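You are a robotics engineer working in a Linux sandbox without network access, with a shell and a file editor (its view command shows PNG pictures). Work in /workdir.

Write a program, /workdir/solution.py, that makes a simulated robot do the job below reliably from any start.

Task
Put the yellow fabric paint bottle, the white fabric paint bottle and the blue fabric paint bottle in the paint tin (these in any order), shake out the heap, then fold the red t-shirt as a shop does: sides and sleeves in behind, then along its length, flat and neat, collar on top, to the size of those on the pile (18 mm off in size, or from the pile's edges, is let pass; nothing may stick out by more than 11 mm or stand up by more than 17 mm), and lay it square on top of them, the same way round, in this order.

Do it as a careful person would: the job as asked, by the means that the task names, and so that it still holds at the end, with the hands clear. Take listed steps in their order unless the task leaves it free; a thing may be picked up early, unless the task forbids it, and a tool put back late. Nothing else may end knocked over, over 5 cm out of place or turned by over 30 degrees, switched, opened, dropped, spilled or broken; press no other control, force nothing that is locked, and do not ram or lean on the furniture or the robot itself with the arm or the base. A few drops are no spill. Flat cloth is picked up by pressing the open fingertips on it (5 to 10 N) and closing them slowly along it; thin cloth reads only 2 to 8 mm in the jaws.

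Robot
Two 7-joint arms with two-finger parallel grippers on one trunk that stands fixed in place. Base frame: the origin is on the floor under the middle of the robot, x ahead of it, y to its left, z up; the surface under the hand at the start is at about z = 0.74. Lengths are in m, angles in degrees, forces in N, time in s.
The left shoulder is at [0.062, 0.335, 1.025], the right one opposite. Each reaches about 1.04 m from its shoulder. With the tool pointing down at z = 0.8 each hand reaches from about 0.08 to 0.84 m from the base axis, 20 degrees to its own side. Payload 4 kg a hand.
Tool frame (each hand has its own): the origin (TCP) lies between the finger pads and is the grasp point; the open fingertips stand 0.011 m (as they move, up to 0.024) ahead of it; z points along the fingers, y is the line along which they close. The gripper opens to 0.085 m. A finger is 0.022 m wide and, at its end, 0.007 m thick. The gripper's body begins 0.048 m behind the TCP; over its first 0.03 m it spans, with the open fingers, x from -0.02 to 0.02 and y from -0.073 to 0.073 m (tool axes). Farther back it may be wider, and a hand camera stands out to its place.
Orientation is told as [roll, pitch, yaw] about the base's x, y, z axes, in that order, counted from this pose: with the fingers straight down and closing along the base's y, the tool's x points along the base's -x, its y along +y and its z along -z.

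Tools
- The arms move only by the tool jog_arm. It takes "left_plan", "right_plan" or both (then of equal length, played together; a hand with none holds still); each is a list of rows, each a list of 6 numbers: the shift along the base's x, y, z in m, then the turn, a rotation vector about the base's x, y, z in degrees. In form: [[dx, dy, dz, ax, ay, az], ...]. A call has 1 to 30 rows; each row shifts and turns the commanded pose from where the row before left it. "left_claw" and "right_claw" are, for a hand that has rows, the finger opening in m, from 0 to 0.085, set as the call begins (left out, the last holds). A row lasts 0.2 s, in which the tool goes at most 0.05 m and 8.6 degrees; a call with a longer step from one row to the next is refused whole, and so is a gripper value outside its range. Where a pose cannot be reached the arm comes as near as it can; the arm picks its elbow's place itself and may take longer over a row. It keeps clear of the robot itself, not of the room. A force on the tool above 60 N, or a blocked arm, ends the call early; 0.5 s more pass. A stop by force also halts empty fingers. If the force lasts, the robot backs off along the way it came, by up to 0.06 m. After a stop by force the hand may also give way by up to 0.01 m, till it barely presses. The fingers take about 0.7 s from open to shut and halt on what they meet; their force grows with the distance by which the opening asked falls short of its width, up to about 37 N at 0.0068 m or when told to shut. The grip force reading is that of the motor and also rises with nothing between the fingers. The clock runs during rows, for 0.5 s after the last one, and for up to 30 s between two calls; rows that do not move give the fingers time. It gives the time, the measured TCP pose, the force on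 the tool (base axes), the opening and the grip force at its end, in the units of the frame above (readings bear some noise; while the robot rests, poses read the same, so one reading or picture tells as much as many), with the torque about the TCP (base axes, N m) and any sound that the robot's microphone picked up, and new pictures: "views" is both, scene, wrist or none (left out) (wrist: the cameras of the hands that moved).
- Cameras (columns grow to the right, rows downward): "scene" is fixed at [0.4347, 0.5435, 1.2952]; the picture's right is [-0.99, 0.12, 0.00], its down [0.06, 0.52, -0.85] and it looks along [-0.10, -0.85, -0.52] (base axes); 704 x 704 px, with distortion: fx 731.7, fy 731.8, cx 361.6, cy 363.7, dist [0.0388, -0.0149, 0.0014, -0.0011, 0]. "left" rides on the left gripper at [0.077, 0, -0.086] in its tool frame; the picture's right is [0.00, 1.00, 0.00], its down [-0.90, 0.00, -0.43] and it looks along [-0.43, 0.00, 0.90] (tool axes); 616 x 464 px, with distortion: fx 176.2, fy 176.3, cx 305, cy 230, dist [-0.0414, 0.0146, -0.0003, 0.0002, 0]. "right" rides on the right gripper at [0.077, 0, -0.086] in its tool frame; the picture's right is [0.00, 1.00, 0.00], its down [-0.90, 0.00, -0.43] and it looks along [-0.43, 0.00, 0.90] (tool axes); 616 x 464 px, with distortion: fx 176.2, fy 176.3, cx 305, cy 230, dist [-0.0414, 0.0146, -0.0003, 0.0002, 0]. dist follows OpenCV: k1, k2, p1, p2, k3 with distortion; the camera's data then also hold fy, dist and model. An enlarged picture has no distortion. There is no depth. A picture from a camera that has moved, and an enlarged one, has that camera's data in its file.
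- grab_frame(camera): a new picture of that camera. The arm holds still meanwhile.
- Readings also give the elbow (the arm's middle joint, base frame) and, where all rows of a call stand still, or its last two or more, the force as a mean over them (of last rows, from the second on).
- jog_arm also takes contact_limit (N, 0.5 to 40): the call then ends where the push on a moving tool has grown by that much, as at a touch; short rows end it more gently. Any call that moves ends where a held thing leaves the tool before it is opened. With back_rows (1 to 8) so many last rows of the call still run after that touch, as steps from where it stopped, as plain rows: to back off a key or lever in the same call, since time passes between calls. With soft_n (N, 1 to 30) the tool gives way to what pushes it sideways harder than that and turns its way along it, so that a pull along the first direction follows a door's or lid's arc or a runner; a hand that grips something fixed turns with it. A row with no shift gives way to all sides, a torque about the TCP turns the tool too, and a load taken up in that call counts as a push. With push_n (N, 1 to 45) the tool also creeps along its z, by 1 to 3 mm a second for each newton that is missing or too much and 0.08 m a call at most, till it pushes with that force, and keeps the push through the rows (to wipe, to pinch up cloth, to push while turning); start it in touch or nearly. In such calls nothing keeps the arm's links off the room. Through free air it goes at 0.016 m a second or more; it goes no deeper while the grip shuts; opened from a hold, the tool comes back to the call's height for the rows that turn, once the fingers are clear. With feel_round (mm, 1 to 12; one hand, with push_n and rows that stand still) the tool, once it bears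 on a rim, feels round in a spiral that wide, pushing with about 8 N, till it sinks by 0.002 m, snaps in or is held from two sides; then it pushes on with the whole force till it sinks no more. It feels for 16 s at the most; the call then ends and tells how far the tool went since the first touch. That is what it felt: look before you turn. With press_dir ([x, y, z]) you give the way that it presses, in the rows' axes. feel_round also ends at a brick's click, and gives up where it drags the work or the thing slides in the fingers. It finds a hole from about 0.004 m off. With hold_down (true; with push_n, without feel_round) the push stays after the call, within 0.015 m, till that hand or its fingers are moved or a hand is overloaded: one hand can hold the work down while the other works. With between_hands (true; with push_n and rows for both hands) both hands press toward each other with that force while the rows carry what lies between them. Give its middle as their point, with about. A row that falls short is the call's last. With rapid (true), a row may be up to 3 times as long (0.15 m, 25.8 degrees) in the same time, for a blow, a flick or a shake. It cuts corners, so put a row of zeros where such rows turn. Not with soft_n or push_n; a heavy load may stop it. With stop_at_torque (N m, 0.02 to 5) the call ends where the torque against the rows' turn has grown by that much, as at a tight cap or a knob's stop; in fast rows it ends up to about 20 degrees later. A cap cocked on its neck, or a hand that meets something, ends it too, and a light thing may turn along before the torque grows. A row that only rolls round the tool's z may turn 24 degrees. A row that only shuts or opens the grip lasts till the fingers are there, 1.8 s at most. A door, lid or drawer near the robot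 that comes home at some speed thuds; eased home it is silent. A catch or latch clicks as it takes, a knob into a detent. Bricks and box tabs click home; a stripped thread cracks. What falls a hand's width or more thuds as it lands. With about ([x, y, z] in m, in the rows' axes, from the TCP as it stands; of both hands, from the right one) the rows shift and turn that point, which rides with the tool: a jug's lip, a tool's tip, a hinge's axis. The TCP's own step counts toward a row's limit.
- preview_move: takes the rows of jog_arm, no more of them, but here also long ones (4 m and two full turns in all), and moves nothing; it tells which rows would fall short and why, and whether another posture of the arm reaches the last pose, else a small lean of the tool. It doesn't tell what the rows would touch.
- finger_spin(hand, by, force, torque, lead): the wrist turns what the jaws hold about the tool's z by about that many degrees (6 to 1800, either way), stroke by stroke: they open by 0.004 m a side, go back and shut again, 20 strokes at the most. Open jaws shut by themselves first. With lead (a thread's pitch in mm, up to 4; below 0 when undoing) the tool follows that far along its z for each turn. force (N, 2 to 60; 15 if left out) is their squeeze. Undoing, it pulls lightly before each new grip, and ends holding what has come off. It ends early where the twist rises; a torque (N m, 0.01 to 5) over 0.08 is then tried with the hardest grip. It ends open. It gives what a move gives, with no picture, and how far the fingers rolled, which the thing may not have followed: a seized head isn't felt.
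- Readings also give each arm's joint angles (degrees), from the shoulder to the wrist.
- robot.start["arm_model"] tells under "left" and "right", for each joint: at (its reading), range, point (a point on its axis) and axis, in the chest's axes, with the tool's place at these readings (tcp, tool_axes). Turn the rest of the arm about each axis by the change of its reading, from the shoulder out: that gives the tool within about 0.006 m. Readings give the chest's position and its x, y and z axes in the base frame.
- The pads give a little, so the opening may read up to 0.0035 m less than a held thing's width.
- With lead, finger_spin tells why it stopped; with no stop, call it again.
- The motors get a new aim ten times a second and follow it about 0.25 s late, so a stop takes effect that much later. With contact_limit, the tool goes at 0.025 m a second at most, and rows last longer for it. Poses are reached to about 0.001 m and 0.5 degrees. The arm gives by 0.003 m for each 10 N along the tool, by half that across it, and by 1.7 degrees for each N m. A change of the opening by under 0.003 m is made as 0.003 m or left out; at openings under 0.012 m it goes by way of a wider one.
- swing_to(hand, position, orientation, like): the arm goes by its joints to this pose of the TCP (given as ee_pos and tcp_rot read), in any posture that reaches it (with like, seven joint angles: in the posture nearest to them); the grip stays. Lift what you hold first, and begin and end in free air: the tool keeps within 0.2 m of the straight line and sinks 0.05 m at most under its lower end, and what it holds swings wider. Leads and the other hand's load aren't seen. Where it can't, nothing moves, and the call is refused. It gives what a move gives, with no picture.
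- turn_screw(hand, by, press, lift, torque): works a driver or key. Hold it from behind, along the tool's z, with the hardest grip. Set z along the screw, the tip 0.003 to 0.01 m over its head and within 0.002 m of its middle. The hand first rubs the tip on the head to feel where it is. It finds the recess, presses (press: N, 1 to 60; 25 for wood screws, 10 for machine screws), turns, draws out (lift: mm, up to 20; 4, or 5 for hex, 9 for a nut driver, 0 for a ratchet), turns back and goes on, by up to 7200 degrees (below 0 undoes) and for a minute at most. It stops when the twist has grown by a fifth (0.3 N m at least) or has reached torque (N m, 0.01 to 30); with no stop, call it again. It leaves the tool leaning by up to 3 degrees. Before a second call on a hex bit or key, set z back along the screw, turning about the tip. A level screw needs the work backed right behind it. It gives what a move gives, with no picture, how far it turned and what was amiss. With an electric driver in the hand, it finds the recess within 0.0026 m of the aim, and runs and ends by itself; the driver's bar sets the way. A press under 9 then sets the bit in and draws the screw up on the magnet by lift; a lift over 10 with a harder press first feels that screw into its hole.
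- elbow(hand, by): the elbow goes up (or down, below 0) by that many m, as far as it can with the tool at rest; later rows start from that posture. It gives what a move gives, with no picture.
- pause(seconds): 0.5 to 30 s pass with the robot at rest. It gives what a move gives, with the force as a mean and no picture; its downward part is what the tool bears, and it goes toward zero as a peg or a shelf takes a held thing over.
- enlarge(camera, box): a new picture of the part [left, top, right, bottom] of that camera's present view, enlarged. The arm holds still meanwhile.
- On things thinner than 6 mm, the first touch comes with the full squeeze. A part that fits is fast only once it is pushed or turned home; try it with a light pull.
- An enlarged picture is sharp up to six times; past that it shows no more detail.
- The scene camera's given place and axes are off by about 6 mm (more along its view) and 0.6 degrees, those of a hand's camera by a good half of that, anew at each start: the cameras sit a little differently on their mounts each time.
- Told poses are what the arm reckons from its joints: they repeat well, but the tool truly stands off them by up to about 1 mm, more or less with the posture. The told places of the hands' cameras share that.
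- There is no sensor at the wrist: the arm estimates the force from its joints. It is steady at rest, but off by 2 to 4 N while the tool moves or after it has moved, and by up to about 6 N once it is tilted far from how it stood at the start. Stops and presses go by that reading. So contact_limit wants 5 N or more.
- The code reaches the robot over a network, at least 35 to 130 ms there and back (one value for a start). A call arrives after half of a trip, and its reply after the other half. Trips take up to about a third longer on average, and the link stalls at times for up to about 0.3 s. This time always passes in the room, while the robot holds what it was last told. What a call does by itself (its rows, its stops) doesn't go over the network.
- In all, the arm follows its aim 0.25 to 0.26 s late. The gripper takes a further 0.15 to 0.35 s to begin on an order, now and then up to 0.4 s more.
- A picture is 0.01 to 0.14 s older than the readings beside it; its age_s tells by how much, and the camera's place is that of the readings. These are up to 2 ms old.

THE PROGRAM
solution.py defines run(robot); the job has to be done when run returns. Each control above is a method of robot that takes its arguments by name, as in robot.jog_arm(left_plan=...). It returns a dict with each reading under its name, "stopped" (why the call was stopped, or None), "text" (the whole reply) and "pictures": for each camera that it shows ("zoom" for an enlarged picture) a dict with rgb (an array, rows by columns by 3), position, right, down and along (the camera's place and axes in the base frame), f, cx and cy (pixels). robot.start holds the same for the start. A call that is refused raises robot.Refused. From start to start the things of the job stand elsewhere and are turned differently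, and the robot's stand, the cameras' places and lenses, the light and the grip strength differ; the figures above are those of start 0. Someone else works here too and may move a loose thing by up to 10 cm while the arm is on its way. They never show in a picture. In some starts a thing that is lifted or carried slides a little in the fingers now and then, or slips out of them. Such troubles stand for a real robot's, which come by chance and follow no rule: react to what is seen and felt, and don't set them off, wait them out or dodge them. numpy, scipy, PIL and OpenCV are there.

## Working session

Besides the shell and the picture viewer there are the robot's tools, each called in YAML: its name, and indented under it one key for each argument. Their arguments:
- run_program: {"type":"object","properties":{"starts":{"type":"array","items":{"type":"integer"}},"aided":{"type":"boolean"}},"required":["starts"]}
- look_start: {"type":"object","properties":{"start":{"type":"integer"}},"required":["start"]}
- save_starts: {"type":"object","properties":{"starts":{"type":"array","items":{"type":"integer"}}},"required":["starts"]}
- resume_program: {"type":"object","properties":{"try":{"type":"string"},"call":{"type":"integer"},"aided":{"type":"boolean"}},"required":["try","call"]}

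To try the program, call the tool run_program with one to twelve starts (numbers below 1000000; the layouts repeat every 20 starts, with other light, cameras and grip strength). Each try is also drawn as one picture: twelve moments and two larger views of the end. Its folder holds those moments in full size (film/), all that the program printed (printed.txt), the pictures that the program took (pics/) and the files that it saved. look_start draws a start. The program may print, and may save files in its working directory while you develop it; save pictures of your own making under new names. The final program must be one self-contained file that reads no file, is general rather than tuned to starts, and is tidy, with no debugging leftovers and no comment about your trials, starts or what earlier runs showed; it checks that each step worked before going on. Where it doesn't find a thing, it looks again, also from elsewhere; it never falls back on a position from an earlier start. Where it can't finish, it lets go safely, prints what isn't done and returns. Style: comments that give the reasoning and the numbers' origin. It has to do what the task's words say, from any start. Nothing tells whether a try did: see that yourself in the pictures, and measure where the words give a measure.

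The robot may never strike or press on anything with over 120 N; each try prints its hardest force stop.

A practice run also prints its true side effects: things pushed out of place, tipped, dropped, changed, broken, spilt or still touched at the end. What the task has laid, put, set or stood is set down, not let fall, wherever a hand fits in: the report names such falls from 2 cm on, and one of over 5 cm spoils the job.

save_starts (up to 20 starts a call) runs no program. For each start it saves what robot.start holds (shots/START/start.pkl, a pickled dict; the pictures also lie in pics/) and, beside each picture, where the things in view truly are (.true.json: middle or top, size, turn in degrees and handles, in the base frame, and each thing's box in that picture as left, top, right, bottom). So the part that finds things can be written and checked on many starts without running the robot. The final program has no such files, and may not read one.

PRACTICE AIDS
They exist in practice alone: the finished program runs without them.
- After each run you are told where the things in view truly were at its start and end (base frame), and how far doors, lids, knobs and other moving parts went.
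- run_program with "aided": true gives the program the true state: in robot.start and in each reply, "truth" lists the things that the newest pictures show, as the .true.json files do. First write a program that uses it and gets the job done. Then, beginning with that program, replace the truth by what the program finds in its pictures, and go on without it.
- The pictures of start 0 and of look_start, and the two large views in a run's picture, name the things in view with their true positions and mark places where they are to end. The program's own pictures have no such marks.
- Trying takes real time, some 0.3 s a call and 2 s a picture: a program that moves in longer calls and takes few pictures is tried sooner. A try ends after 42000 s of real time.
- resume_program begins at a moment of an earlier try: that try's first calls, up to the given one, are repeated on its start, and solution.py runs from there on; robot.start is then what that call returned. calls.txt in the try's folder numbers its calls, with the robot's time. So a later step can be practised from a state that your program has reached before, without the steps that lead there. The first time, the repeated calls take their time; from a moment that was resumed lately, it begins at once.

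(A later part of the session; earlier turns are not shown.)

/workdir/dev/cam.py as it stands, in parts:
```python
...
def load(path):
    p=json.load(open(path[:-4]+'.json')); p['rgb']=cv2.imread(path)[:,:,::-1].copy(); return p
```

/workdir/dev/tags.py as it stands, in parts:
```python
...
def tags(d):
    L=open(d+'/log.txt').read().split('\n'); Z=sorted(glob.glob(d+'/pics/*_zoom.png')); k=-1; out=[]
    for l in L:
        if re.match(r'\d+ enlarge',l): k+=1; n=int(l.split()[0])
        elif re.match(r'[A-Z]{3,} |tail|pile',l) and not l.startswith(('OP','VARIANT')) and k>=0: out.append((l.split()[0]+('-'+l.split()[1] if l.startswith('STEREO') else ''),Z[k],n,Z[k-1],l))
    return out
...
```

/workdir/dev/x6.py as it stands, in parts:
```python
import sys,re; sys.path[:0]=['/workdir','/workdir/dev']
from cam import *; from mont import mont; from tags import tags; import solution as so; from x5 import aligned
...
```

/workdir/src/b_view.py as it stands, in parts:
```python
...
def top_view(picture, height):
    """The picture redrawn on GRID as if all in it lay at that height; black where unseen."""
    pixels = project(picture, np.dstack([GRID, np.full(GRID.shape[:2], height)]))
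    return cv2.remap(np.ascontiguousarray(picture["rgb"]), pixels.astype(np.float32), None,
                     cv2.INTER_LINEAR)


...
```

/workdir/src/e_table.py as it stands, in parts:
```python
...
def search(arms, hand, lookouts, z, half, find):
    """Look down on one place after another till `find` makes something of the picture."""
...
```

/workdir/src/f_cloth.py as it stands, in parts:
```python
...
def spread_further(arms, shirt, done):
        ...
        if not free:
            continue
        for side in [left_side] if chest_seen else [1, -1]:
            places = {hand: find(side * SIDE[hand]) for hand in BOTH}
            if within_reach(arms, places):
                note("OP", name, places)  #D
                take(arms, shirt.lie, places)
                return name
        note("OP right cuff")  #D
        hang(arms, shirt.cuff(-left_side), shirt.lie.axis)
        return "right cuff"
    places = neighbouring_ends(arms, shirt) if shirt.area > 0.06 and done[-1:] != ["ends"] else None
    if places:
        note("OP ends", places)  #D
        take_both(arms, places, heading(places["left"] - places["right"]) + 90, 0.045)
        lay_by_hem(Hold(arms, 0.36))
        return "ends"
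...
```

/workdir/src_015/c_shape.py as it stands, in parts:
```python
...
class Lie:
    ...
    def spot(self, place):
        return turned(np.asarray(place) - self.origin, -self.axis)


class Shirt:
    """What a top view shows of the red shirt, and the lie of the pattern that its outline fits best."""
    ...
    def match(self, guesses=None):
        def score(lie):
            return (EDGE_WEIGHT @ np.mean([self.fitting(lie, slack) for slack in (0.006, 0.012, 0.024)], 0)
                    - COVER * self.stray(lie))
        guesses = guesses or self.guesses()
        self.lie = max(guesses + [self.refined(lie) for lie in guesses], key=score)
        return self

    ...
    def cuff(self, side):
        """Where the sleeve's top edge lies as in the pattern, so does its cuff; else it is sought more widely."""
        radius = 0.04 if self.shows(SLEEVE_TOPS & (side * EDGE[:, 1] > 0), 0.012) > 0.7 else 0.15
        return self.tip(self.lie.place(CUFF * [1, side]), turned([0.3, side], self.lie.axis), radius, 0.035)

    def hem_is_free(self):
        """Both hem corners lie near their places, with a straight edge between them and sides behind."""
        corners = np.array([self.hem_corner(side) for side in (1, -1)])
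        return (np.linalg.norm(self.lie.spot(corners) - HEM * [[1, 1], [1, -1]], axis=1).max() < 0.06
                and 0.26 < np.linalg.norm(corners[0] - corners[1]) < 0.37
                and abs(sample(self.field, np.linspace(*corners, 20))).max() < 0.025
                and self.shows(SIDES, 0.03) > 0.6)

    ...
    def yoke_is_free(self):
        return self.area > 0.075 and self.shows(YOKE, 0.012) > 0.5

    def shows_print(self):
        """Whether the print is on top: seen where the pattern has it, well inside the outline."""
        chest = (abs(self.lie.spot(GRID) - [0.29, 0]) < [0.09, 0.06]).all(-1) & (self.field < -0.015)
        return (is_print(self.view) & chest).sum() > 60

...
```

View /workdir/v/a.jpg

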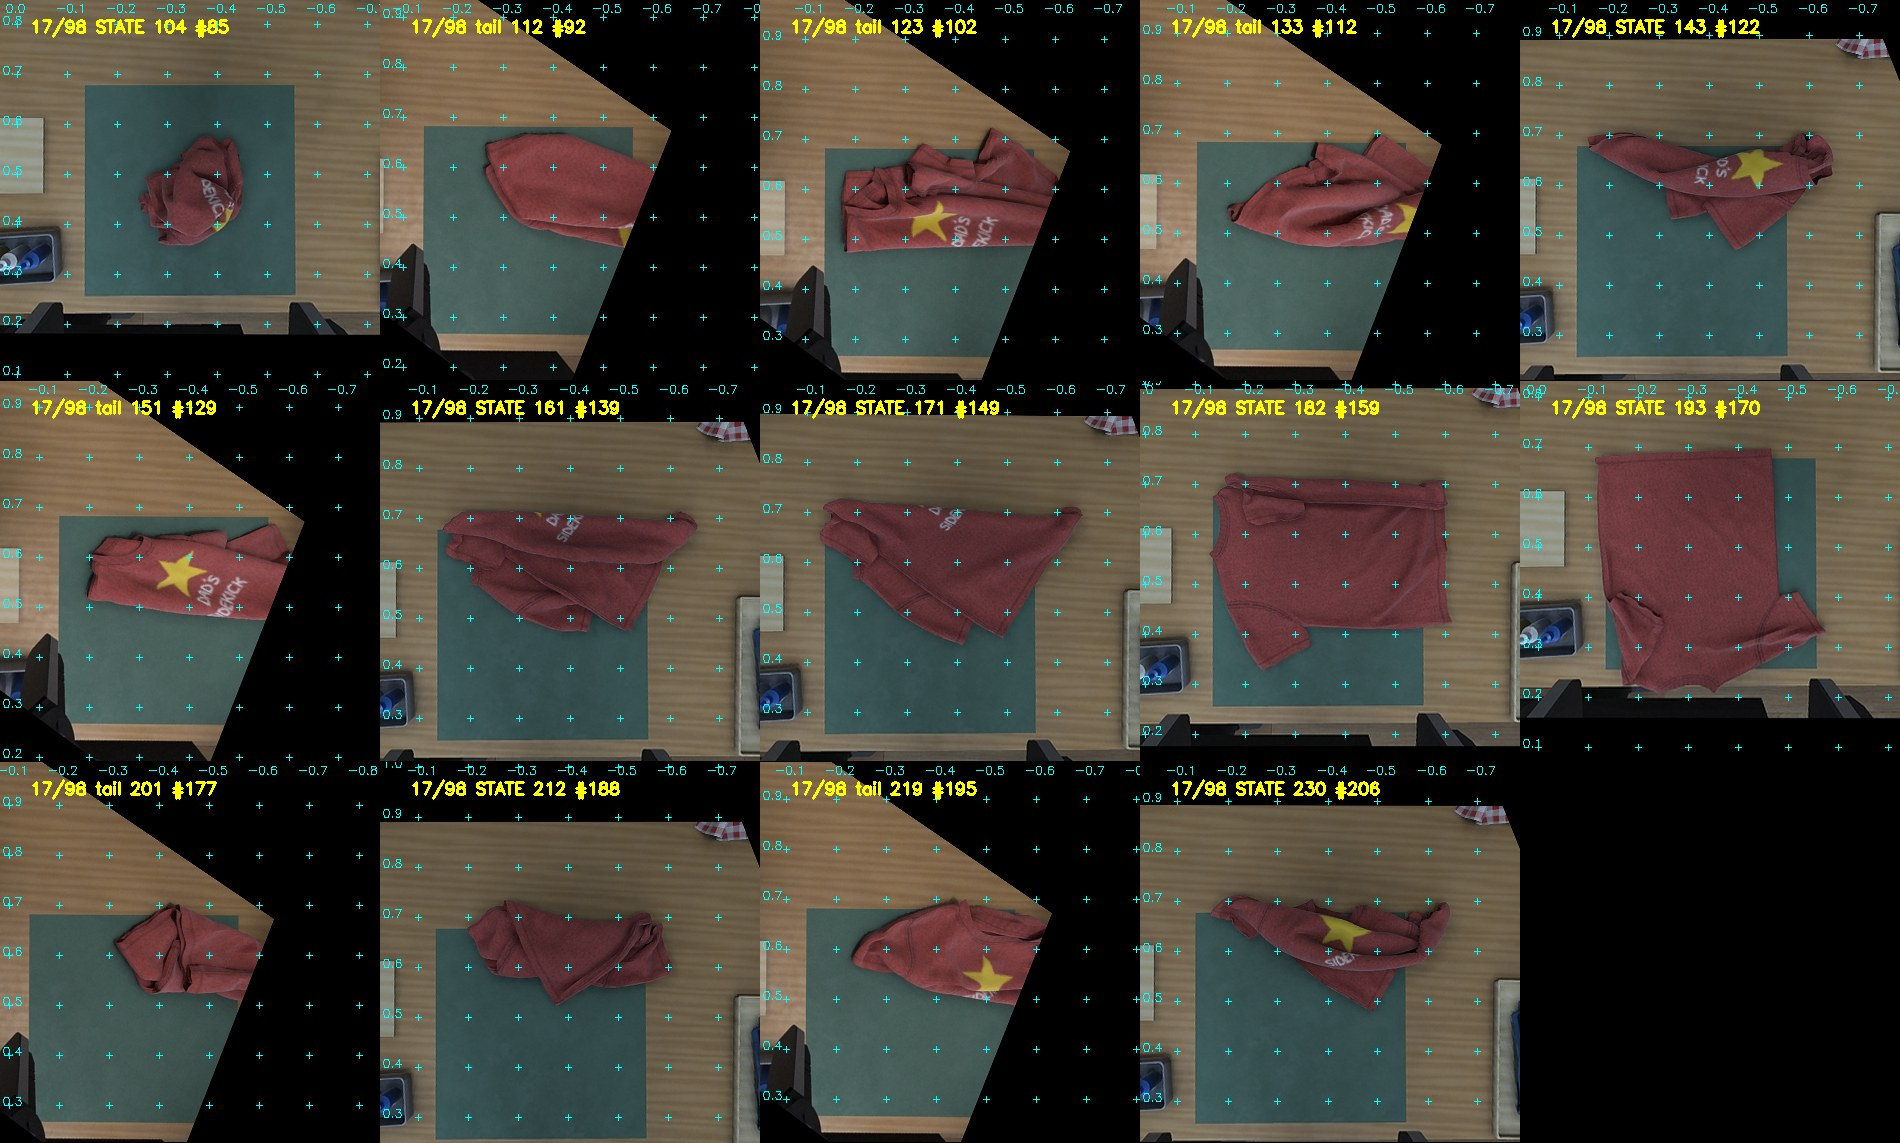

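View /workdir/v/b.jpg

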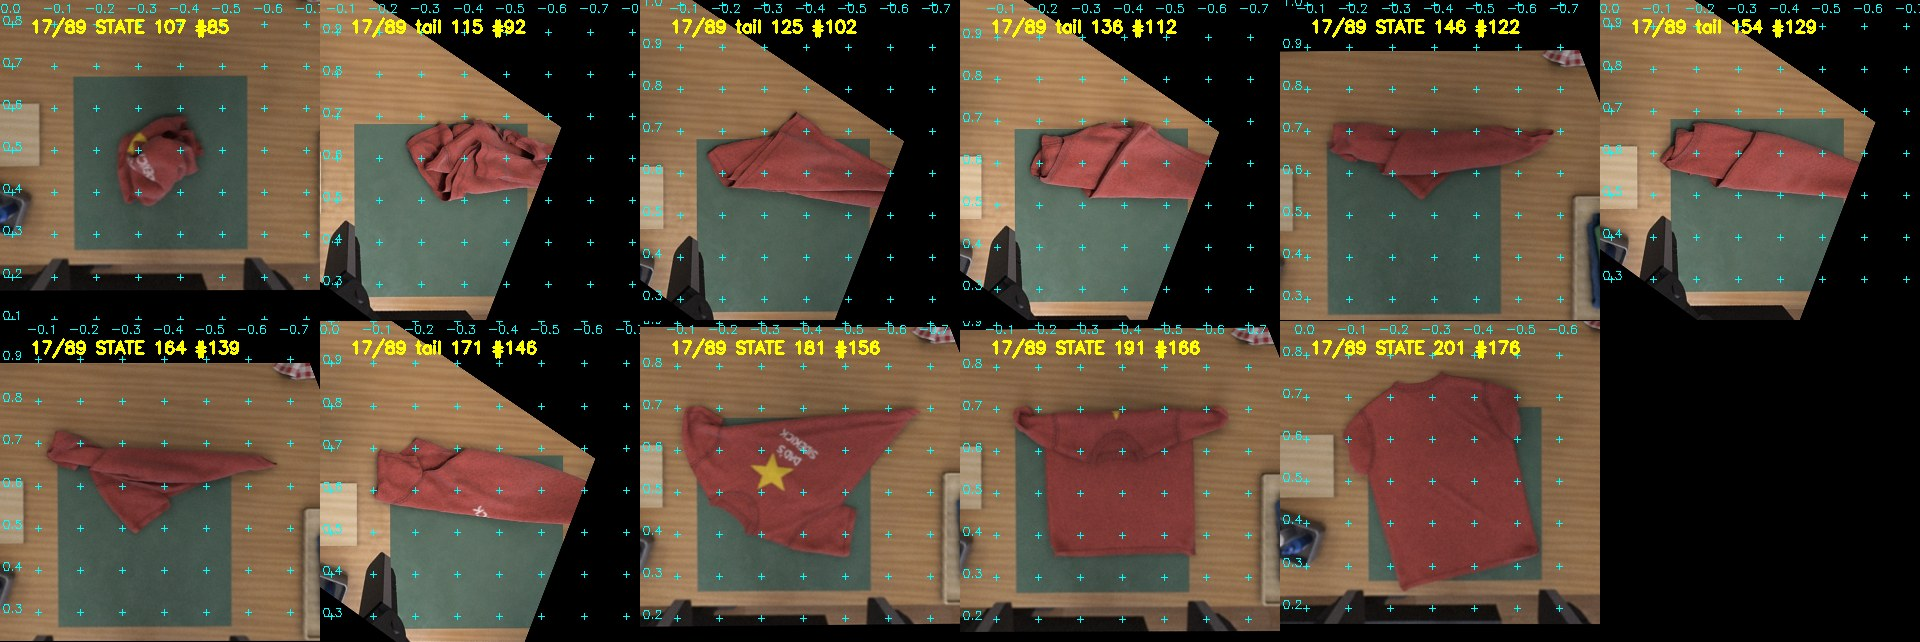

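```bash
cd /workdir; python3 dev/x5.py v/a.jpg 330 017_start83 017_start92 017_start94 017_start97 017_start89 015_start67; for s in 83 92 94 97 89; do echo == $s; grep -A12 'drag spots' runs/017_start$s/log.txt | cut -c1-230 | grep -v enlarge | head -8; done
```

```text
== 83
drag spots {'left': ([0.10802558, 0.07549154]), 'right': ([ 0.10632831, -0.07741194])}
227 jog_a t=461.6 real=9391 {'left_claw': 0.03, 'right_claw': 0.03}  | l [0.483, -0.236, 0.774] F[1.8, -1.3, 1.2] w0.03 | r [0.524, -0.395, 0.773] F[0.9, -1.5, 3.7] w0.03
228 jog_a t=462.8 real=9424 {'push_n': 7, 'views': 'wrist'}  | l [0.484, -0.237, 0.772] F[0.8, 2.2, 5.5] w0.03 | r [0.524, -0.395, 0.772] F[0.4, -1.8, 5.8] w0.0305
229 jog_a t=464.0 real=9470 {'push_n': 7, 'left_claw': 0, 'right_claw': 0, 'views': 'wrist'}  | l [0.482, -0.239, 0.774] F[-2.1, -0.8, 6.2] w0.0047 | r [0.524, -0.395, 0.773] F[-1.0, -1.6, 7.7] w0.0053
230 jog_a t=468.1 real=9613 {'views': 'scene'}  | l [0.779, -0.146, 0.822] F[-4.3, -0.7, 7.2] w0.0045 | r [0.821, -0.308, 0.824] F[-1.8, -0.3, 3.7] w0.0045
231 jog_a t=470.5 real=9697 {'left_claw': 0.035, 'right_claw': 0.035, 'views': 'wrist'}  | l [0.779, -0.146, 0.824] F[1.2, -0.9, -0.3] w0.0348 | r [0.822, -0.308, 0.826] F[0.4, 0.4, 1.1] w0.0352
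232 jog_a t=471.3 real=9718   | l [0.768, -0.129, 0.851] F[0.2, -0.1, -3.1] w0.0348 | r [0.813, -0.314, 0.863] F[0.4, -0.9, -0.5] w0.0355
233 jog_a t=473.7 real=9737 {'left_claw': 0.085, 'right_claw': 0.085}  | l [0.501, 0.2, 1.026] F[1.3, -0.6, -1.6] w0.0853 | r [0.478, -0.33, 1.176] F[-0.7, -1.0, 0.2] w0.0848
== 92
drag spots {'left': ([0.10648812, 0.07836759]), 'right': ([ 0.11240602, -0.0777795 ])}
190 jog_a t=386.1 real=6957 {'left_claw': 0.03, 'right_claw': 0.03}  | l [0.482, -0.24, 0.775] F[-1.3, 0.7, -2.5] w0.0302 | r [0.53, -0.402, 0.772] F[-1.4, 0.3, 1.8] w0.0299
191 jog_a t=387.3 real=7000 {'push_n': 7, 'views': 'wrist'}  | l [0.483, -0.242, 0.772] F[-4.1, 1.9, 4.6] w0.031 | r [0.53, -0.401, 0.772] F[-0.6, -0.6, 6.2] w0.0302
192 jog_a t=388.9 real=7069 {'push_n': 7, 'left_claw': 0, 'right_claw': 0, 'views': 'wrist'}  | l [0.483, -0.244, 0.773] F[-4.9, 2.9, 5.9] w0.0061 | r [0.53, -0.401, 0.773] F[-0.3, 0.3, 6.7] w0.0058
193 jog_a t=393.0 real=7255 {'views': 'scene'}  | l [0.782, -0.152, 0.821] F[-4.2, -0.5, 2.4] w0.005 | r [0.828, -0.318, 0.823] F[0.1, 1.0, 3.2] w0.005
194 jog_a t=395.2 real=7371 {'left_claw': 0.035, 'right_claw': 0.035, 'views': 'wrist'}  | l [0.782, -0.152, 0.823] F[-1.4, 0.1, -1.6] w0.0353 | r [0.828, -0.319, 0.822] F[2.2, 0.2, 3.5] w0.0356
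195 jog_a t=396.1 real=7401   | l [0.768, -0.136, 0.848] F[-2.7, 0.4, -3.3] w0.0353 | r [0.819, -0.325, 0.861] F[0.1, -0.8, -1.5] w0.0353
196 jog_a t=398.5 real=7424 {'left_claw': 0.085, 'right_claw': 0.085}  | l [0.502, 0.2, 1.027] F[-2.2, -0.1, -4.9] w0.0853 | r [0.479, -0.329, 1.177] F[0.6, 0.4, 0.3] w0.0853
== 94
drag spots {'left': ([0.10361856, 0.08083816]), 'right': ([ 0.10611157, -0.08124057])}
190 jog_a t=379.6 real=6985 {'left_claw': 0.03, 'right_claw': 0.03}  | l [0.475, -0.224, 0.774] F[0.8, -1.5, 3.2] w0.0304 | r [0.524, -0.39, 0.773] F[-0.4, -0.1, 3.0] w0.0299
191 jog_a t=380.9 real=7035 {'push_n': 7, 'views': 'wrist'}  | l [0.476, -0.224, 0.773] F[1.1, -0.2, 5.2] w0.0304 | r [0.524, -0.39, 0.772] F[1.0, -1.1, 7.2] w0.0299
192 jog_a t=382.5 real=7108 {'push_n': 7, 'left_claw': 0, 'right_claw': 0, 'views': 'wrist'}  | l [0.476, -0.226, 0.775] F[0.6, -1.1, 8.0] w0.0048 | r [0.524, -0.39, 0.772] F[2.2, -0.1, 7.0] w0.0059
193 jog_a t=386.4 real=7282 {'views': 'scene'}  | l [0.769, -0.133, 0.822] F[-1.5, 0.4, 5.9] w0.0048 | r [0.816, -0.303, 0.824] F[-0.4, 0.2, 3.7] w0.0055
194 jog_a t=389.2 real=7413 {'left_claw': 0.035, 'right_claw': 0.035, 'views': 'wrist'}  | l [0.769, -0.133, 0.826] F[1.0, -0.8, 0.2] w0.0348 | r [0.817, -0.303, 0.822] F[-0.6, 0.1, 4.2] w0.0352
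195 jog_a t=390.1 real=7438   | l [0.758, -0.117, 0.853] F[1.0, 0.1, -1.9] w0.0348 | r [0.81, -0.31, 0.863] F[0.8, 0.2, -2.9] w0.0348
196 jog_a t=392.5 real=7454 {'left_claw': 0.085, 'right_claw': 0.085}  | l [0.501, 0.2, 1.026] F[0.9, -0.9, -0.2] w0.0847 | r [0.479, -0.33, 1.177] F[-0.1, -1.0, 1.9] w0.0847
== 97
drag spots {'left': ([0.10473068, 0.08181188]), 'right': ([ 0.10869224, -0.08035291])}
190 jog_a t=373.0 real=6979 {'left_claw': 0.03, 'right_claw': 0.03}  | l [0.479, -0.247, 0.775] F[1.4, -0.5, 2.6] w0.03 | r [0.522, -0.415, 0.773] F[0.6, -0.7, 3.1] w0.03
191 jog_a t=374.1 real=7026 {'push_n': 7, 'views': 'wrist'}  | l [0.48, -0.248, 0.773] F[1.0, 0.2, 6.0] w0.03 | r [0.522, -0.415, 0.772] F[0.3, 0.2, 5.9] w0.0304
192 jog_a t=375.6 real=7105 {'push_n': 7, 'left_claw': 0, 'right_claw': 0, 'views': 'wrist'}  | l [0.481, -0.248, 0.774] F[2.9, 0.6, 7.5] w0.0056 | r [0.522, -0.416, 0.773] F[1.0, -1.8, 6.9] w0.0056
193 jog_a t=379.5 real=7297 {'views': 'scene'}  | l [0.776, -0.173, 0.821] F[-2.1, 0.6, 5.7] w0.0044 | r [0.819, -0.345, 0.824] F[-0.3, -0.4, 4.8] w0.0048
194 jog_a t=381.8 real=7411 {'left_claw': 0.035, 'right_claw': 0.035, 'views': 'wrist'}  | l [0.776, -0.173, 0.823] F[2.6, 1.8, 1.6] w0.0352 | r [0.819, -0.345, 0.825] F[2.5, 0.5, 2.0] w0.0344
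195 jog_a t=382.6 real=7440   | l [0.764, -0.156, 0.849] F[2.7, -0.6, -1.2] w0.0352 | r [0.81, -0.35, 0.863] F[0.9, -0.7, -0.7] w0.0348
196 jog_a t=385.1 real=7460 {'left_claw': 0.085, 'right_claw': 0.085}  | l [0.501, 0.2, 1.027] F[0.0, 0.2, -0.6] w0.0848 | r [0.479, -0.33, 1.176] F[1.7, -0.1, 0.6] w0.0852
== 89
drag spots {'left': ([0.10618372, 0.07744878]), 'right': ([ 0.10726311, -0.07886935])}
227 jog_a t=459.7 real=8594 {'left_claw': 0.03, 'right_claw': 0.03}  | l [0.481, -0.23, 0.774] F[1.1, -1.2, 1.8] w0.0301 | r [0.531, -0.39, 0.773] F[-0.6, -1.0, 3.6] w0.0301
228 jog_a t=460.9 real=8626 {'push_n': 7, 'views': 'wrist'}  | l [0.482, -0.231, 0.772] F[-0.6, 1.1, 6.8] w0.0301 | r [0.531, -0.391, 0.772] F[-2.3, -1.6, 6.6] w0.0301
229 jog_a t=462.6 real=8671 {'push_n': 7, 'left_claw': 0, 'right_claw': 0, 'views': 'wrist'}  | l [0.482, -0.233, 0.773] F[-1.0, -2.2, 7.6] w0.004 | r [0.53, -0.39, 0.773] F[-3.3, -2.1, 6.2] w0.0056
230 jog_a t=466.7 real=8815 {'views': 'scene'}  | l [0.774, -0.13, 0.82] F[-3.4, 1.5, 7.7] w0.0035 | r [0.823, -0.296, 0.824] F[-1.8, -2.1, 4.8] w0.0048
231 jog_a t=469.1 real=8911 {'left_claw': 0.035, 'right_claw': 0.035, 'views': 'wrist'}  | l [0.774, -0.13, 0.822] F[-1.5, 1.0, 2.6] w0.0355 | r [0.822, -0.295, 0.825] F[-0.5, -1.2, 1.4] w0.0347
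232 jog_a t=469.9 real=8942   | l [0.762, -0.115, 0.852] F[-0.6, -1.1, -1.4] w0.0355 | r [0.815, -0.302, 0.862] F[-0.5, -1.5, -2.1] w0.0347
233 jog_a t=472.3 real=8959 {'left_claw': 0.085, 'right_claw': 0.085}  | l [0.502, 0.199, 1.027] F[0.1, 0.6, 1.3] w0.0851 | r [0.478, -0.329, 1.176] F[0.4, -1.1, 1.2] w0.0851
```

View /workdir/v/a.jpg

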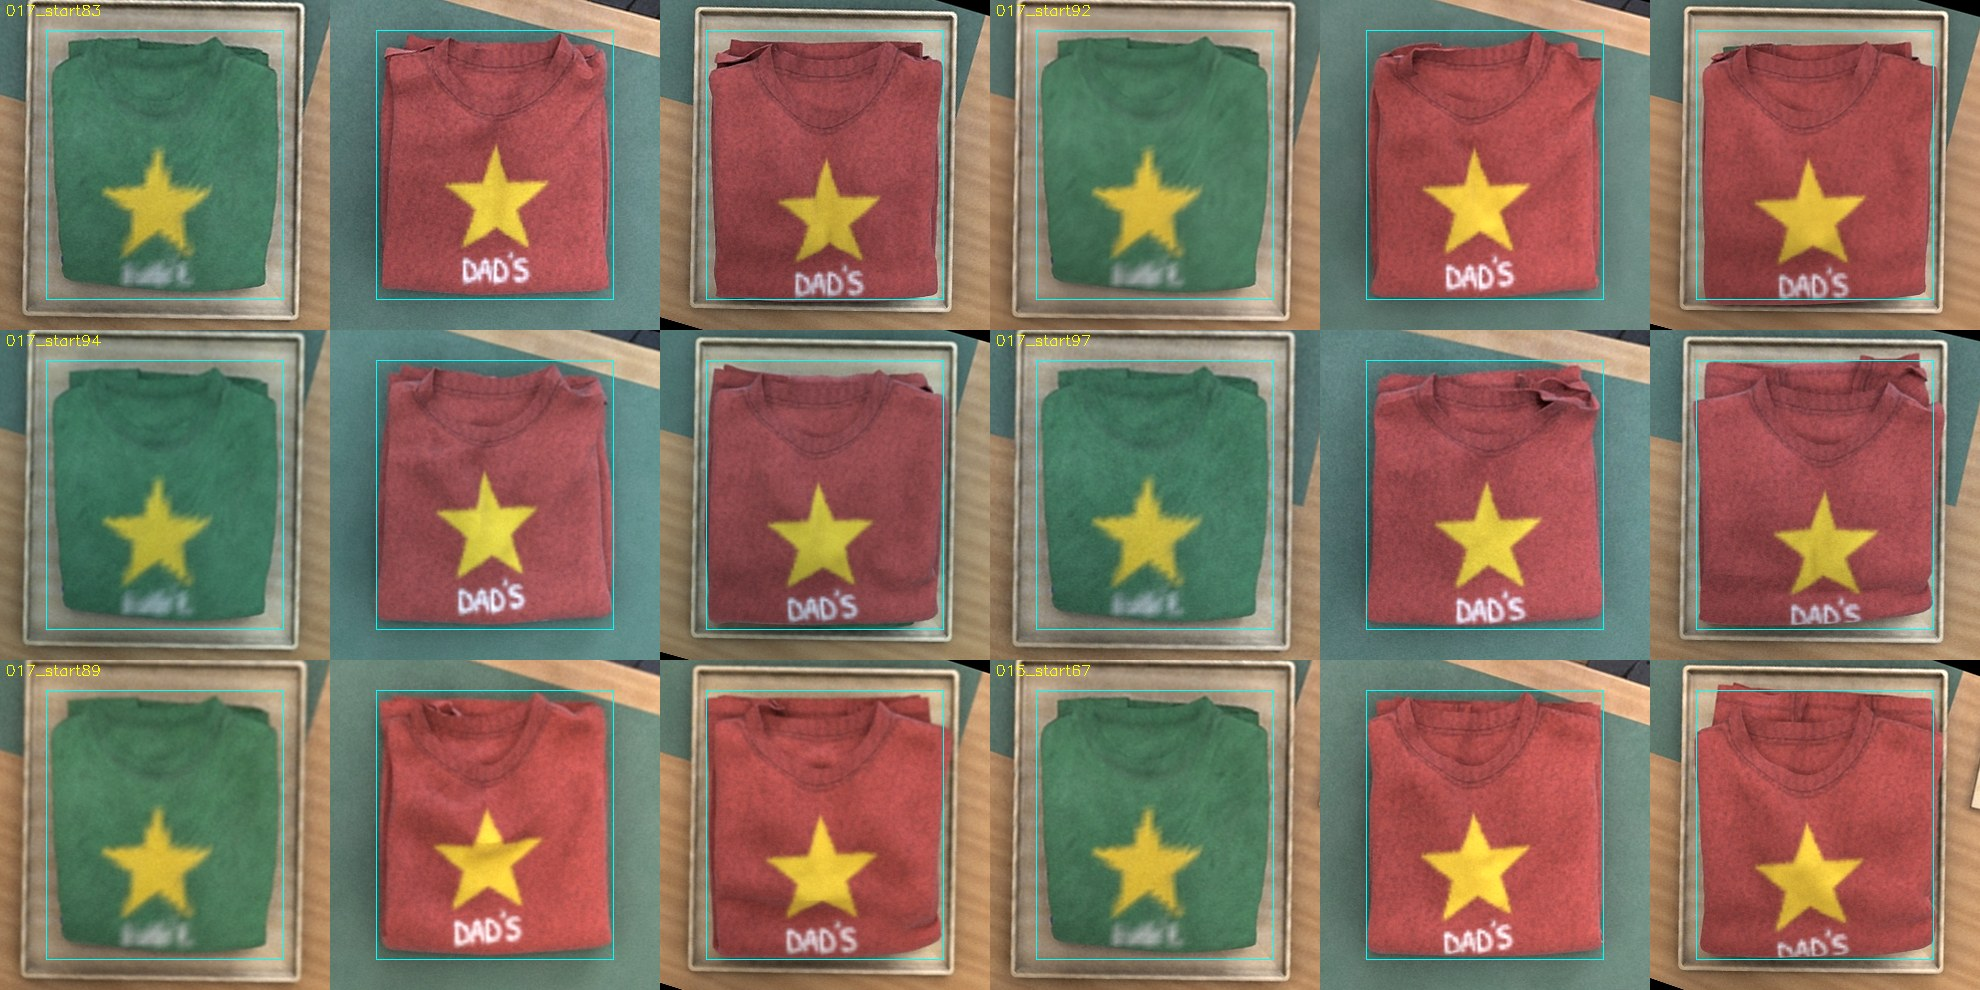

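```bash
cd /workdir; grep -l takeoff runs/*/log.txt; grep -h VARIANT runs/014_*/log.txt; grep -h '^STRIP' runs/017_*/log.txt | python3 -c "
import sys,re,ast,numpy as np
for l in sys.stdin:
    a=np.array(ast.literal_eval(re.search(r'\[\[.*?\]\]',l)[0])); print(np.round((a[0]-a[1])*1000).astype(int))"; for r in $(grep -l takeoff runs/*/log.txt); do echo $r; grep -A40 '^LAID' $r | grep -v enlarge | cut -c1-200 | head -50; done; nproc
```

```text
runs/014_start49/log.txt
VARIANT {'lenient': 1, 'order': 1}
VARIANT {'lenient': 1, 'order': 1, 'cw': 0.04, 'ci': 0.008, 'ramp': 0.13}
VARIANT {'lenient': 1, 'order': -1, 'takeoff': 1}
VARIANT {'lenient': 1, 'order': -1, 'cw': 0.04, 'ci': 0.008}
VARIANT {'lenient': 1, 'order': 1, 'short': 0.008}
VARIANT {'lenient': 1, 'order': 1, 'ramp': 0.16}
[201 204 205 203 202 204 203 202 200 202 203 203 201]
[200 200 203 205 206 206 202 201 201 201 200 200 200]
[202 205 206 206 207 207 204 202 201 202 203 203 204]
[199 205 207 212 213 213 212 207 201 200 199 197 195]
[186 189 194 196 199 200 200 201 201 203 204 204 206]
runs/014_start49/log.txt
LAID [-0.014  0.001] -0.5 [-0.136 -0.117] [0.108 0.12 ] ["is not of the pile's size", 'has a part that sticks out']
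224 jog_a t=454.2 real=6308   | r [0.619, -0.307, 1.105] F[-0.1, -0.5, -0.3] w0.0848
226 jog_a t=456.0 real=6314   | r [0.621, -0.226, 1.104] F[-0.6, 0.8, -0.7] w0.0848
STEREO laid {'centre': [0.692, -0.266, 0.798], 'corners': [[0.561, -0.189, 0.812], [0.614, -0.409, 0.788], [0.829, -0.339, 0.795], [0.756, -0.136, 0.78]], 'top_z': 0.818, 'own_corners': [[0.61, -0.357
228 jog_a t=458.4 real=6320 {'left_claw': 0.085, 'right_claw': 0.085}  | l [0.5, 0.2, 1.025] F[-0.8, -1.0, -1.1] w0.0851 | r [0.478, -0.329, 1.174] F[-0.4, 0.5, 0.1] w0.0848
230 jog_a t=460.9 real=6327 {'right_claw': 0.03}  | r [0.574, -0.243, 0.854] F[0.2, 0.1, -0.6] w0.0297
231 jog_a t=463.5 real=6369 {'contact_limit': 6} stopped in row 2 (right hand): the force on the tool changed by as much as was asked; the commanded pose now l | r [0.574, -0.242, 0.818] F[-0.8, 0.2, 
      shirt [[0.61, -0.357, 0.797], [0.589, -0.257, 0.791], [0.66, -0.214, 0.806], [0.713, -0.32, 0.792]] [0.585, -0.304, 0.795] 0.3 0.818
232 jog_a t=464.7 real=6408 {'push_n': 7, 'views': 'wrist'}  | r [0.574, -0.242, 0.817] F[-1.5, 0.2, 6.5] w0.0297
      shirt [[0.61, -0.357, 0.797], [0.589, -0.257, 0.791], [0.66, -0.214, 0.806], [0.713, -0.32, 0.793]] [0.585, -0.304, 0.795] 0.3 0.819
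233 jog_a t=465.9 real=6453 {'push_n': 7, 'right_claw': 0, 'views': 'wrist'}  | r [0.575, -0.242, 0.817] F[-1.3, 0.3, 6.5] w0.0036
      shirt [[0.609, -0.357, 0.797], [0.589, -0.248, 0.791], [0.66, -0.214, 0.806], [0.713, -0.32, 0.793]] [0.582, -0.293, 0.794] 0.3 0.819
234 jog_a t=471.4 real=6575 {'views': 'scene'}  | r [0.36, -0.37, 0.82] F[-0.2, 0.9, 0.8] w0.0031
      shirt [[0.283, -0.465, 0.765], [0.367, -0.38, 0.79], [0.406, -0.337, 0.79], [0.36, -0.379, 0.744]] [0.359, -0.407, 0.813] 0.16 0.836
235 jog_a t=473.0 real=6611 {'right_claw': 0.06, 'views': 'wrist'}  | r [0.36, -0.37, 0.82] F[-0.6, 0.5, 0.2] w0.0599
      shirt [[0.282, -0.466, 0.765], [0.367, -0.398, 0.794], [0.406, -0.337, 0.792], [0.36, -0.379, 0.745]] [0.364, -0.43, 0.812] 0.16 0.838
236 jog_a t=474.0 real=6630   | r [0.361, -0.37, 0.865] F[-0.2, 0.5, -1.6] w0.0605
      shirt [[0.282, -0.465, 0.765], [0.363, -0.394, 0.799], [0.405, -0.336, 0.792], [0.36, -0.379, 0.745]] [0.361, -0.429, 0.811] 0.16 0.838
237 jog_a t=476.0 real=6647 {'left_claw': 0.085, 'right_claw': 0.085}  | l [0.5, 0.2, 1.024] F[-0.5, -0.8, -0.9] w0.0851 | r [0.478, -0.33, 1.173] F[-1.2, 0.4, 0.5] w0.0851
      shirt [[0.282, -0.465, 0.765], [0.363, -0.394, 0.799], [0.405, -0.336, 0.792], [0.36, -0.379, 0.745]] [0.361, -0.429, 0.812] 0.16 0.838
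239 jog_a t=477.9 real=6653   | r [0.614, -0.268, 1.105] F[-0.1, 0.1, -0.2] w0.0851
pile (([ 0.697 , -0.2664]), (-163.2)) (([ 0.6917, -0.2684]), (-164.3))
241 jog_a t=481.6 real=6663 {'right_claw': 0.026}  | r [0.544, -0.31, 0.785] F[-0.4, 0.9, -0.4] w0.0263
242 jog_a t=482.8 real=6667 {'contact_limit': 8}  | r [0.544, -0.31, 0.772] F[0.7, 0.0, 0.1] w0.0263
243 jog_a t=484.1 real=6672 {'right_claw': 0}  | r [0.545, -0.31, 0.772] F[0.5, -0.1, -0.2] w0.0053
      true shirt tray [0.693, -0.271] 105.0
244 jog_a t=490.9 real=6716 {'views': 'scene'}  | r [0.546, -0.883, 0.771] F[0.6, 0.5, -0.4] w0.0056
      true folded green t-shirt [0.443, -0.769] -137.0
      true shirt tray [0.446, -0.772] -138.0
245 jog_a t=493.1 real=6729 {'views': 'scene'}  | r [0.542, -0.862, 0.771] F[1.3, 1.9, 2.0] w0.0053
      true folded green t-shirt [0.387, -0.862] -90.0
      true shirt tray [0.39, -0.861] -90.0
246 jog_a t=494.9 real=6739 {'right_claw': 0.022, 'views': 'wrist'}  | r [0.542, -0.862, 0.771] F[0.7, 0.2, -0.8] w0.0221
247 jog_a t=496.1 real=6742   | r [0.54, -0.861, 0.901] F[0.5, -0.4, -2.3] w0.0221
248 jog_a t=499.2 real=6749   | r [0.313, -0.865, 1.104] F[-0.5, 0.5, -0.3] w0.0221
2
```

```bash
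cd /workdir; cp -r src src_017; cat > dev/s5.py <<'E'
import sys,re; sys.path[:0]=['/workdir','/workdir/dev']
from cam import *; from tags import tags; import solution as so, glob
for d in sorted(glob.glob('/workdir/runs/01[3-7]_*')):
    L=open(d+'/log.txt').read().split('\n')
    seq=[l for l in L if l.startswith(('STATE','OP '))]
    st=[i for i,l in enumerate(seq) if l.startswith('STATE')]
    T=[t for t in tags(d) if t[0]=='STATE']
    for k,(i,t) in enumerate(zip(st,T)):
        if i+1<len(seq) and seq[i+1].startswith('OP right'):
            s=so.Shirt(so.top_view(load(t[1]),0.745)).match(); up=s.shows_print() or seq[i-1].startswith('OP heap') and s.hem_is_free() and not s.yoke_is_free(); r=1 if up else -1
            print(d[-11:],k,'%.3f'%s.area,up,'right %.3f left %.3f'%tuple(q*s.lie.spot(s.cuff(q))[1] for q in(r,-r)),'->',re.sub(r'\[.*?\]','',seq[i+2][:60]) if i+2<len(seq) else '')
E
python3 dev/s5.py; grep -h '^FOLD' runs/017_*/log.txt | cut -c1-220
```

```text
013_start21 2 0.138 False right 0.251 left 0.136 -> STATE 0.119  -136.0  YOKE UP  0.14 0.39 1.00 
013_start21 6 0.124 False right 0.247 left 0.239 -> STATE 0.116  -140.0  YOKE UP  0.14 0.47 0.96 
013_start22 2 0.126 True right 0.237 left 0.231 -> STATE 0.118  -136.0  YOKE UP  0.00 0.36 1.00 
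013_start28 2 0.133 False right 0.248 left 0.086 -> STATE 0.116  -136.2  YOKE UP  0.16 0.32 1.00 
014_start42 5 0.144 False right 0.249 left 0.239 -> STATE 0.123  -140.0  YOKE UP  0.17 0.46 1.00 
014_start50 2 0.151 False right 0.116 left 0.246 -> STATE 0.080  61.8   UP  0.69 0.31 0.11 [[0.16
014_start50 4 0.173 True right 0.254 left 0.250 -> STATE 0.102  -128.0   UP  0.00 0.00 0.46 [[0.
014_start50 6 0.152 True right 0.259 left 0.254 -> STATE 0.118  -139.7  YOKE UP  0.12 0.43 1.00 
015_start60 3 0.166 True right 0.184 left 0.207 -> STATE 0.086  -120.0  YOKE UP  0.00 0.08 0.84 
015_start62 2 0.163 True right 0.194 left 0.184 -> STATE 0.097  -127.0  YOKE UP  0.09 0.12 0.64 
015_start62 10 0.107 True right 0.150 left 0.253 -> STATE 0.116  -139.3  YOKE UP  0.00 0.12 1.00 
015_start64 2 0.164 True right 0.198 left 0.187 -> STATE 0.084  -124.0   UP  0.00 0.11 0.41 [[-0
015_start64 4 0.128 True right 0.228 left 0.254 -> STATE 0.116  -136.6  YOKE UP  0.00 0.18 1.00 
015_start71 2 0.137 True right 0.238 left 0.247 -> STATE 0.111  -140.0  YOKE UP  0.05 0.44 1.00 
015_start75 3 0.169 True right 0.199 left 0.181 -> STATE 0.120  -124.0  YOKE UP  0.22 0.15 0.98 
017_start83 1 0.133 True right 0.242 left 0.231 -> STATE 0.122  -135.1  YOKE   0.19 0.50 1.00 [[
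017_start83 2 0.123 False right 0.254 left 0.212 -> STATE 0.112  -134.8  YOKE UP  0.03 0.43 1.00 
017_start92 1 0.126 True right 0.235 left 0.246 -> STATE 0.121  -136.5  YOKE UP  0.00 0.11 0.79 
017_start94 1 0.109 False right 0.251 left 0.196 -> STATE 0.108  -138.9  YOKE UP  0.00 0.42 1.00 
017_start97 1 0.122 True right 0.232 left 0.236 -> STATE 0.107  -140.3  YOKE UP  0.00 0.36 1.00 
017_start98 5 0.161 False right 0.116 left 0.256 -> STATE 0.050  159.6     0.00 0.00 0.77 [[0.0, 
FOLD 0.132 [ 0.284 -0.38 ] 14.9  YOKE   0.71 0.50 0.84 [[0.096, 0.104, 0.104, 0.102, 0.101], [-0.173, -0.173, -0.173, -0.204, -0.211]]
FOLD 0.100 [ 0.284 -0.38 ] 14.9  YOKE   0.66 0.06 0.68 [[0.096, 0.102, 0.102, 0.098, 0.096], [-0.165, -0.115, -0.107, -0.103, -0.104]]
FOLD 0.096 [ 0.284 -0.38 ] 14.9  YOKE   0.41 0.00 0.68 [[0.097, 0.104, 0.102, 0.098, 0.096], [-0.098, -0.1, -0.102, -0.105, -0.106]]
FOLD 0.138 [ 0.286 -0.379] 14.8  YOKE   0.66 0.50 0.89 [[0.106, 0.109, 0.111, 0.112, 0.113], [-0.172, -0.173, -0.177, -0.212, -0.201]]
FOLD 0.102 [ 0.283 -0.357] 12.5  YOKE   0.59 0.14 0.70 [[0.086, 0.092, 0.096, 0.1, 0.104], [-0.175, -0.133, -0.108, -0.099, -0.095]]
FOLD 0.096 [ 0.285 -0.346] 10.2  YOKE   0.10 0.00 0.68 [[0.077, 0.087, 0.094, 0.103, 0.11], [-0.12, -0.116, -0.11, -0.099, -0.09]]
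FOLD 0.136 [ 0.286 -0.377] 13.4  YOKE   0.62 0.50 0.89 [[0.103, 0.109, 0.111, 0.112, 0.113], [-0.172, -0.174, -0.174, -0.21, -0.206]]
FOLD 0.099 [ 0.283 -0.37 ] 12.4  YOKE   0.57 0.03 0.70 [[0.094, 0.103, 0.106, 0.107, 0.11], [-0.162, -0.108, -0.1, -0.094, -0.093]]
FOLD 0.097 [ 0.283 -0.37 ] 12.4  YOKE   0.29 0.00 0.70 [[0.096, 0.103, 0.106, 0.107, 0.109], [-0.102, -0.103, -0.1, -0.095, -0.094]]
FOLD 0.133 [ 0.278 -0.371] 15.4  YOKE   0.72 0.50 0.86 [[0.097, 0.106, 0.108, 0.105, 0.105], [-0.173, -0.173, -0.173, -0.213, -0.208]]
FOLD 0.099 [ 0.278 -0.371] 15.4  YOKE   0.71 0.04 0.68 [[0.096, 0.106, 0.109, 0.105, 0.105], [-0.167, -0.11, -0.103, -0.093, -0.092]]
FOLD 0.096 [ 0.278 -0.371] 15.4  YOKE   0.52 0.00 0.68 [[0.096, 0.106, 0.109, 0.105, 0.104], [-0.099, -0.103, -0.103, -0.095, -0.092]]
FOLD 0.130 [ 0.283 -0.383] 13.5  YOKE   0.69 0.50 0.84 [[0.099, 0.104, 0.103, 0.098, 0.099], [-0.174, -0.174, -0.172, -0.2, -0.193]]
FOLD 0.103 [ 0.281 -0.38 ] 13.5  YOKE   0.71 0.14 0.71 [[0.095, 0.1, 0.098, 0.095, 0.095], [-0.174, -0.136, -0.114, -0.107, -0.107]]
FOLD 0.094 [ 0.281 -0.38 ] 13.5  YOKE   0.48 0.00 0.71 [[0.088, 0.098, 0.098, 0.095, 0.095], [-0.095, -0.098, -0.103, -0.108, -0.109]]
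```

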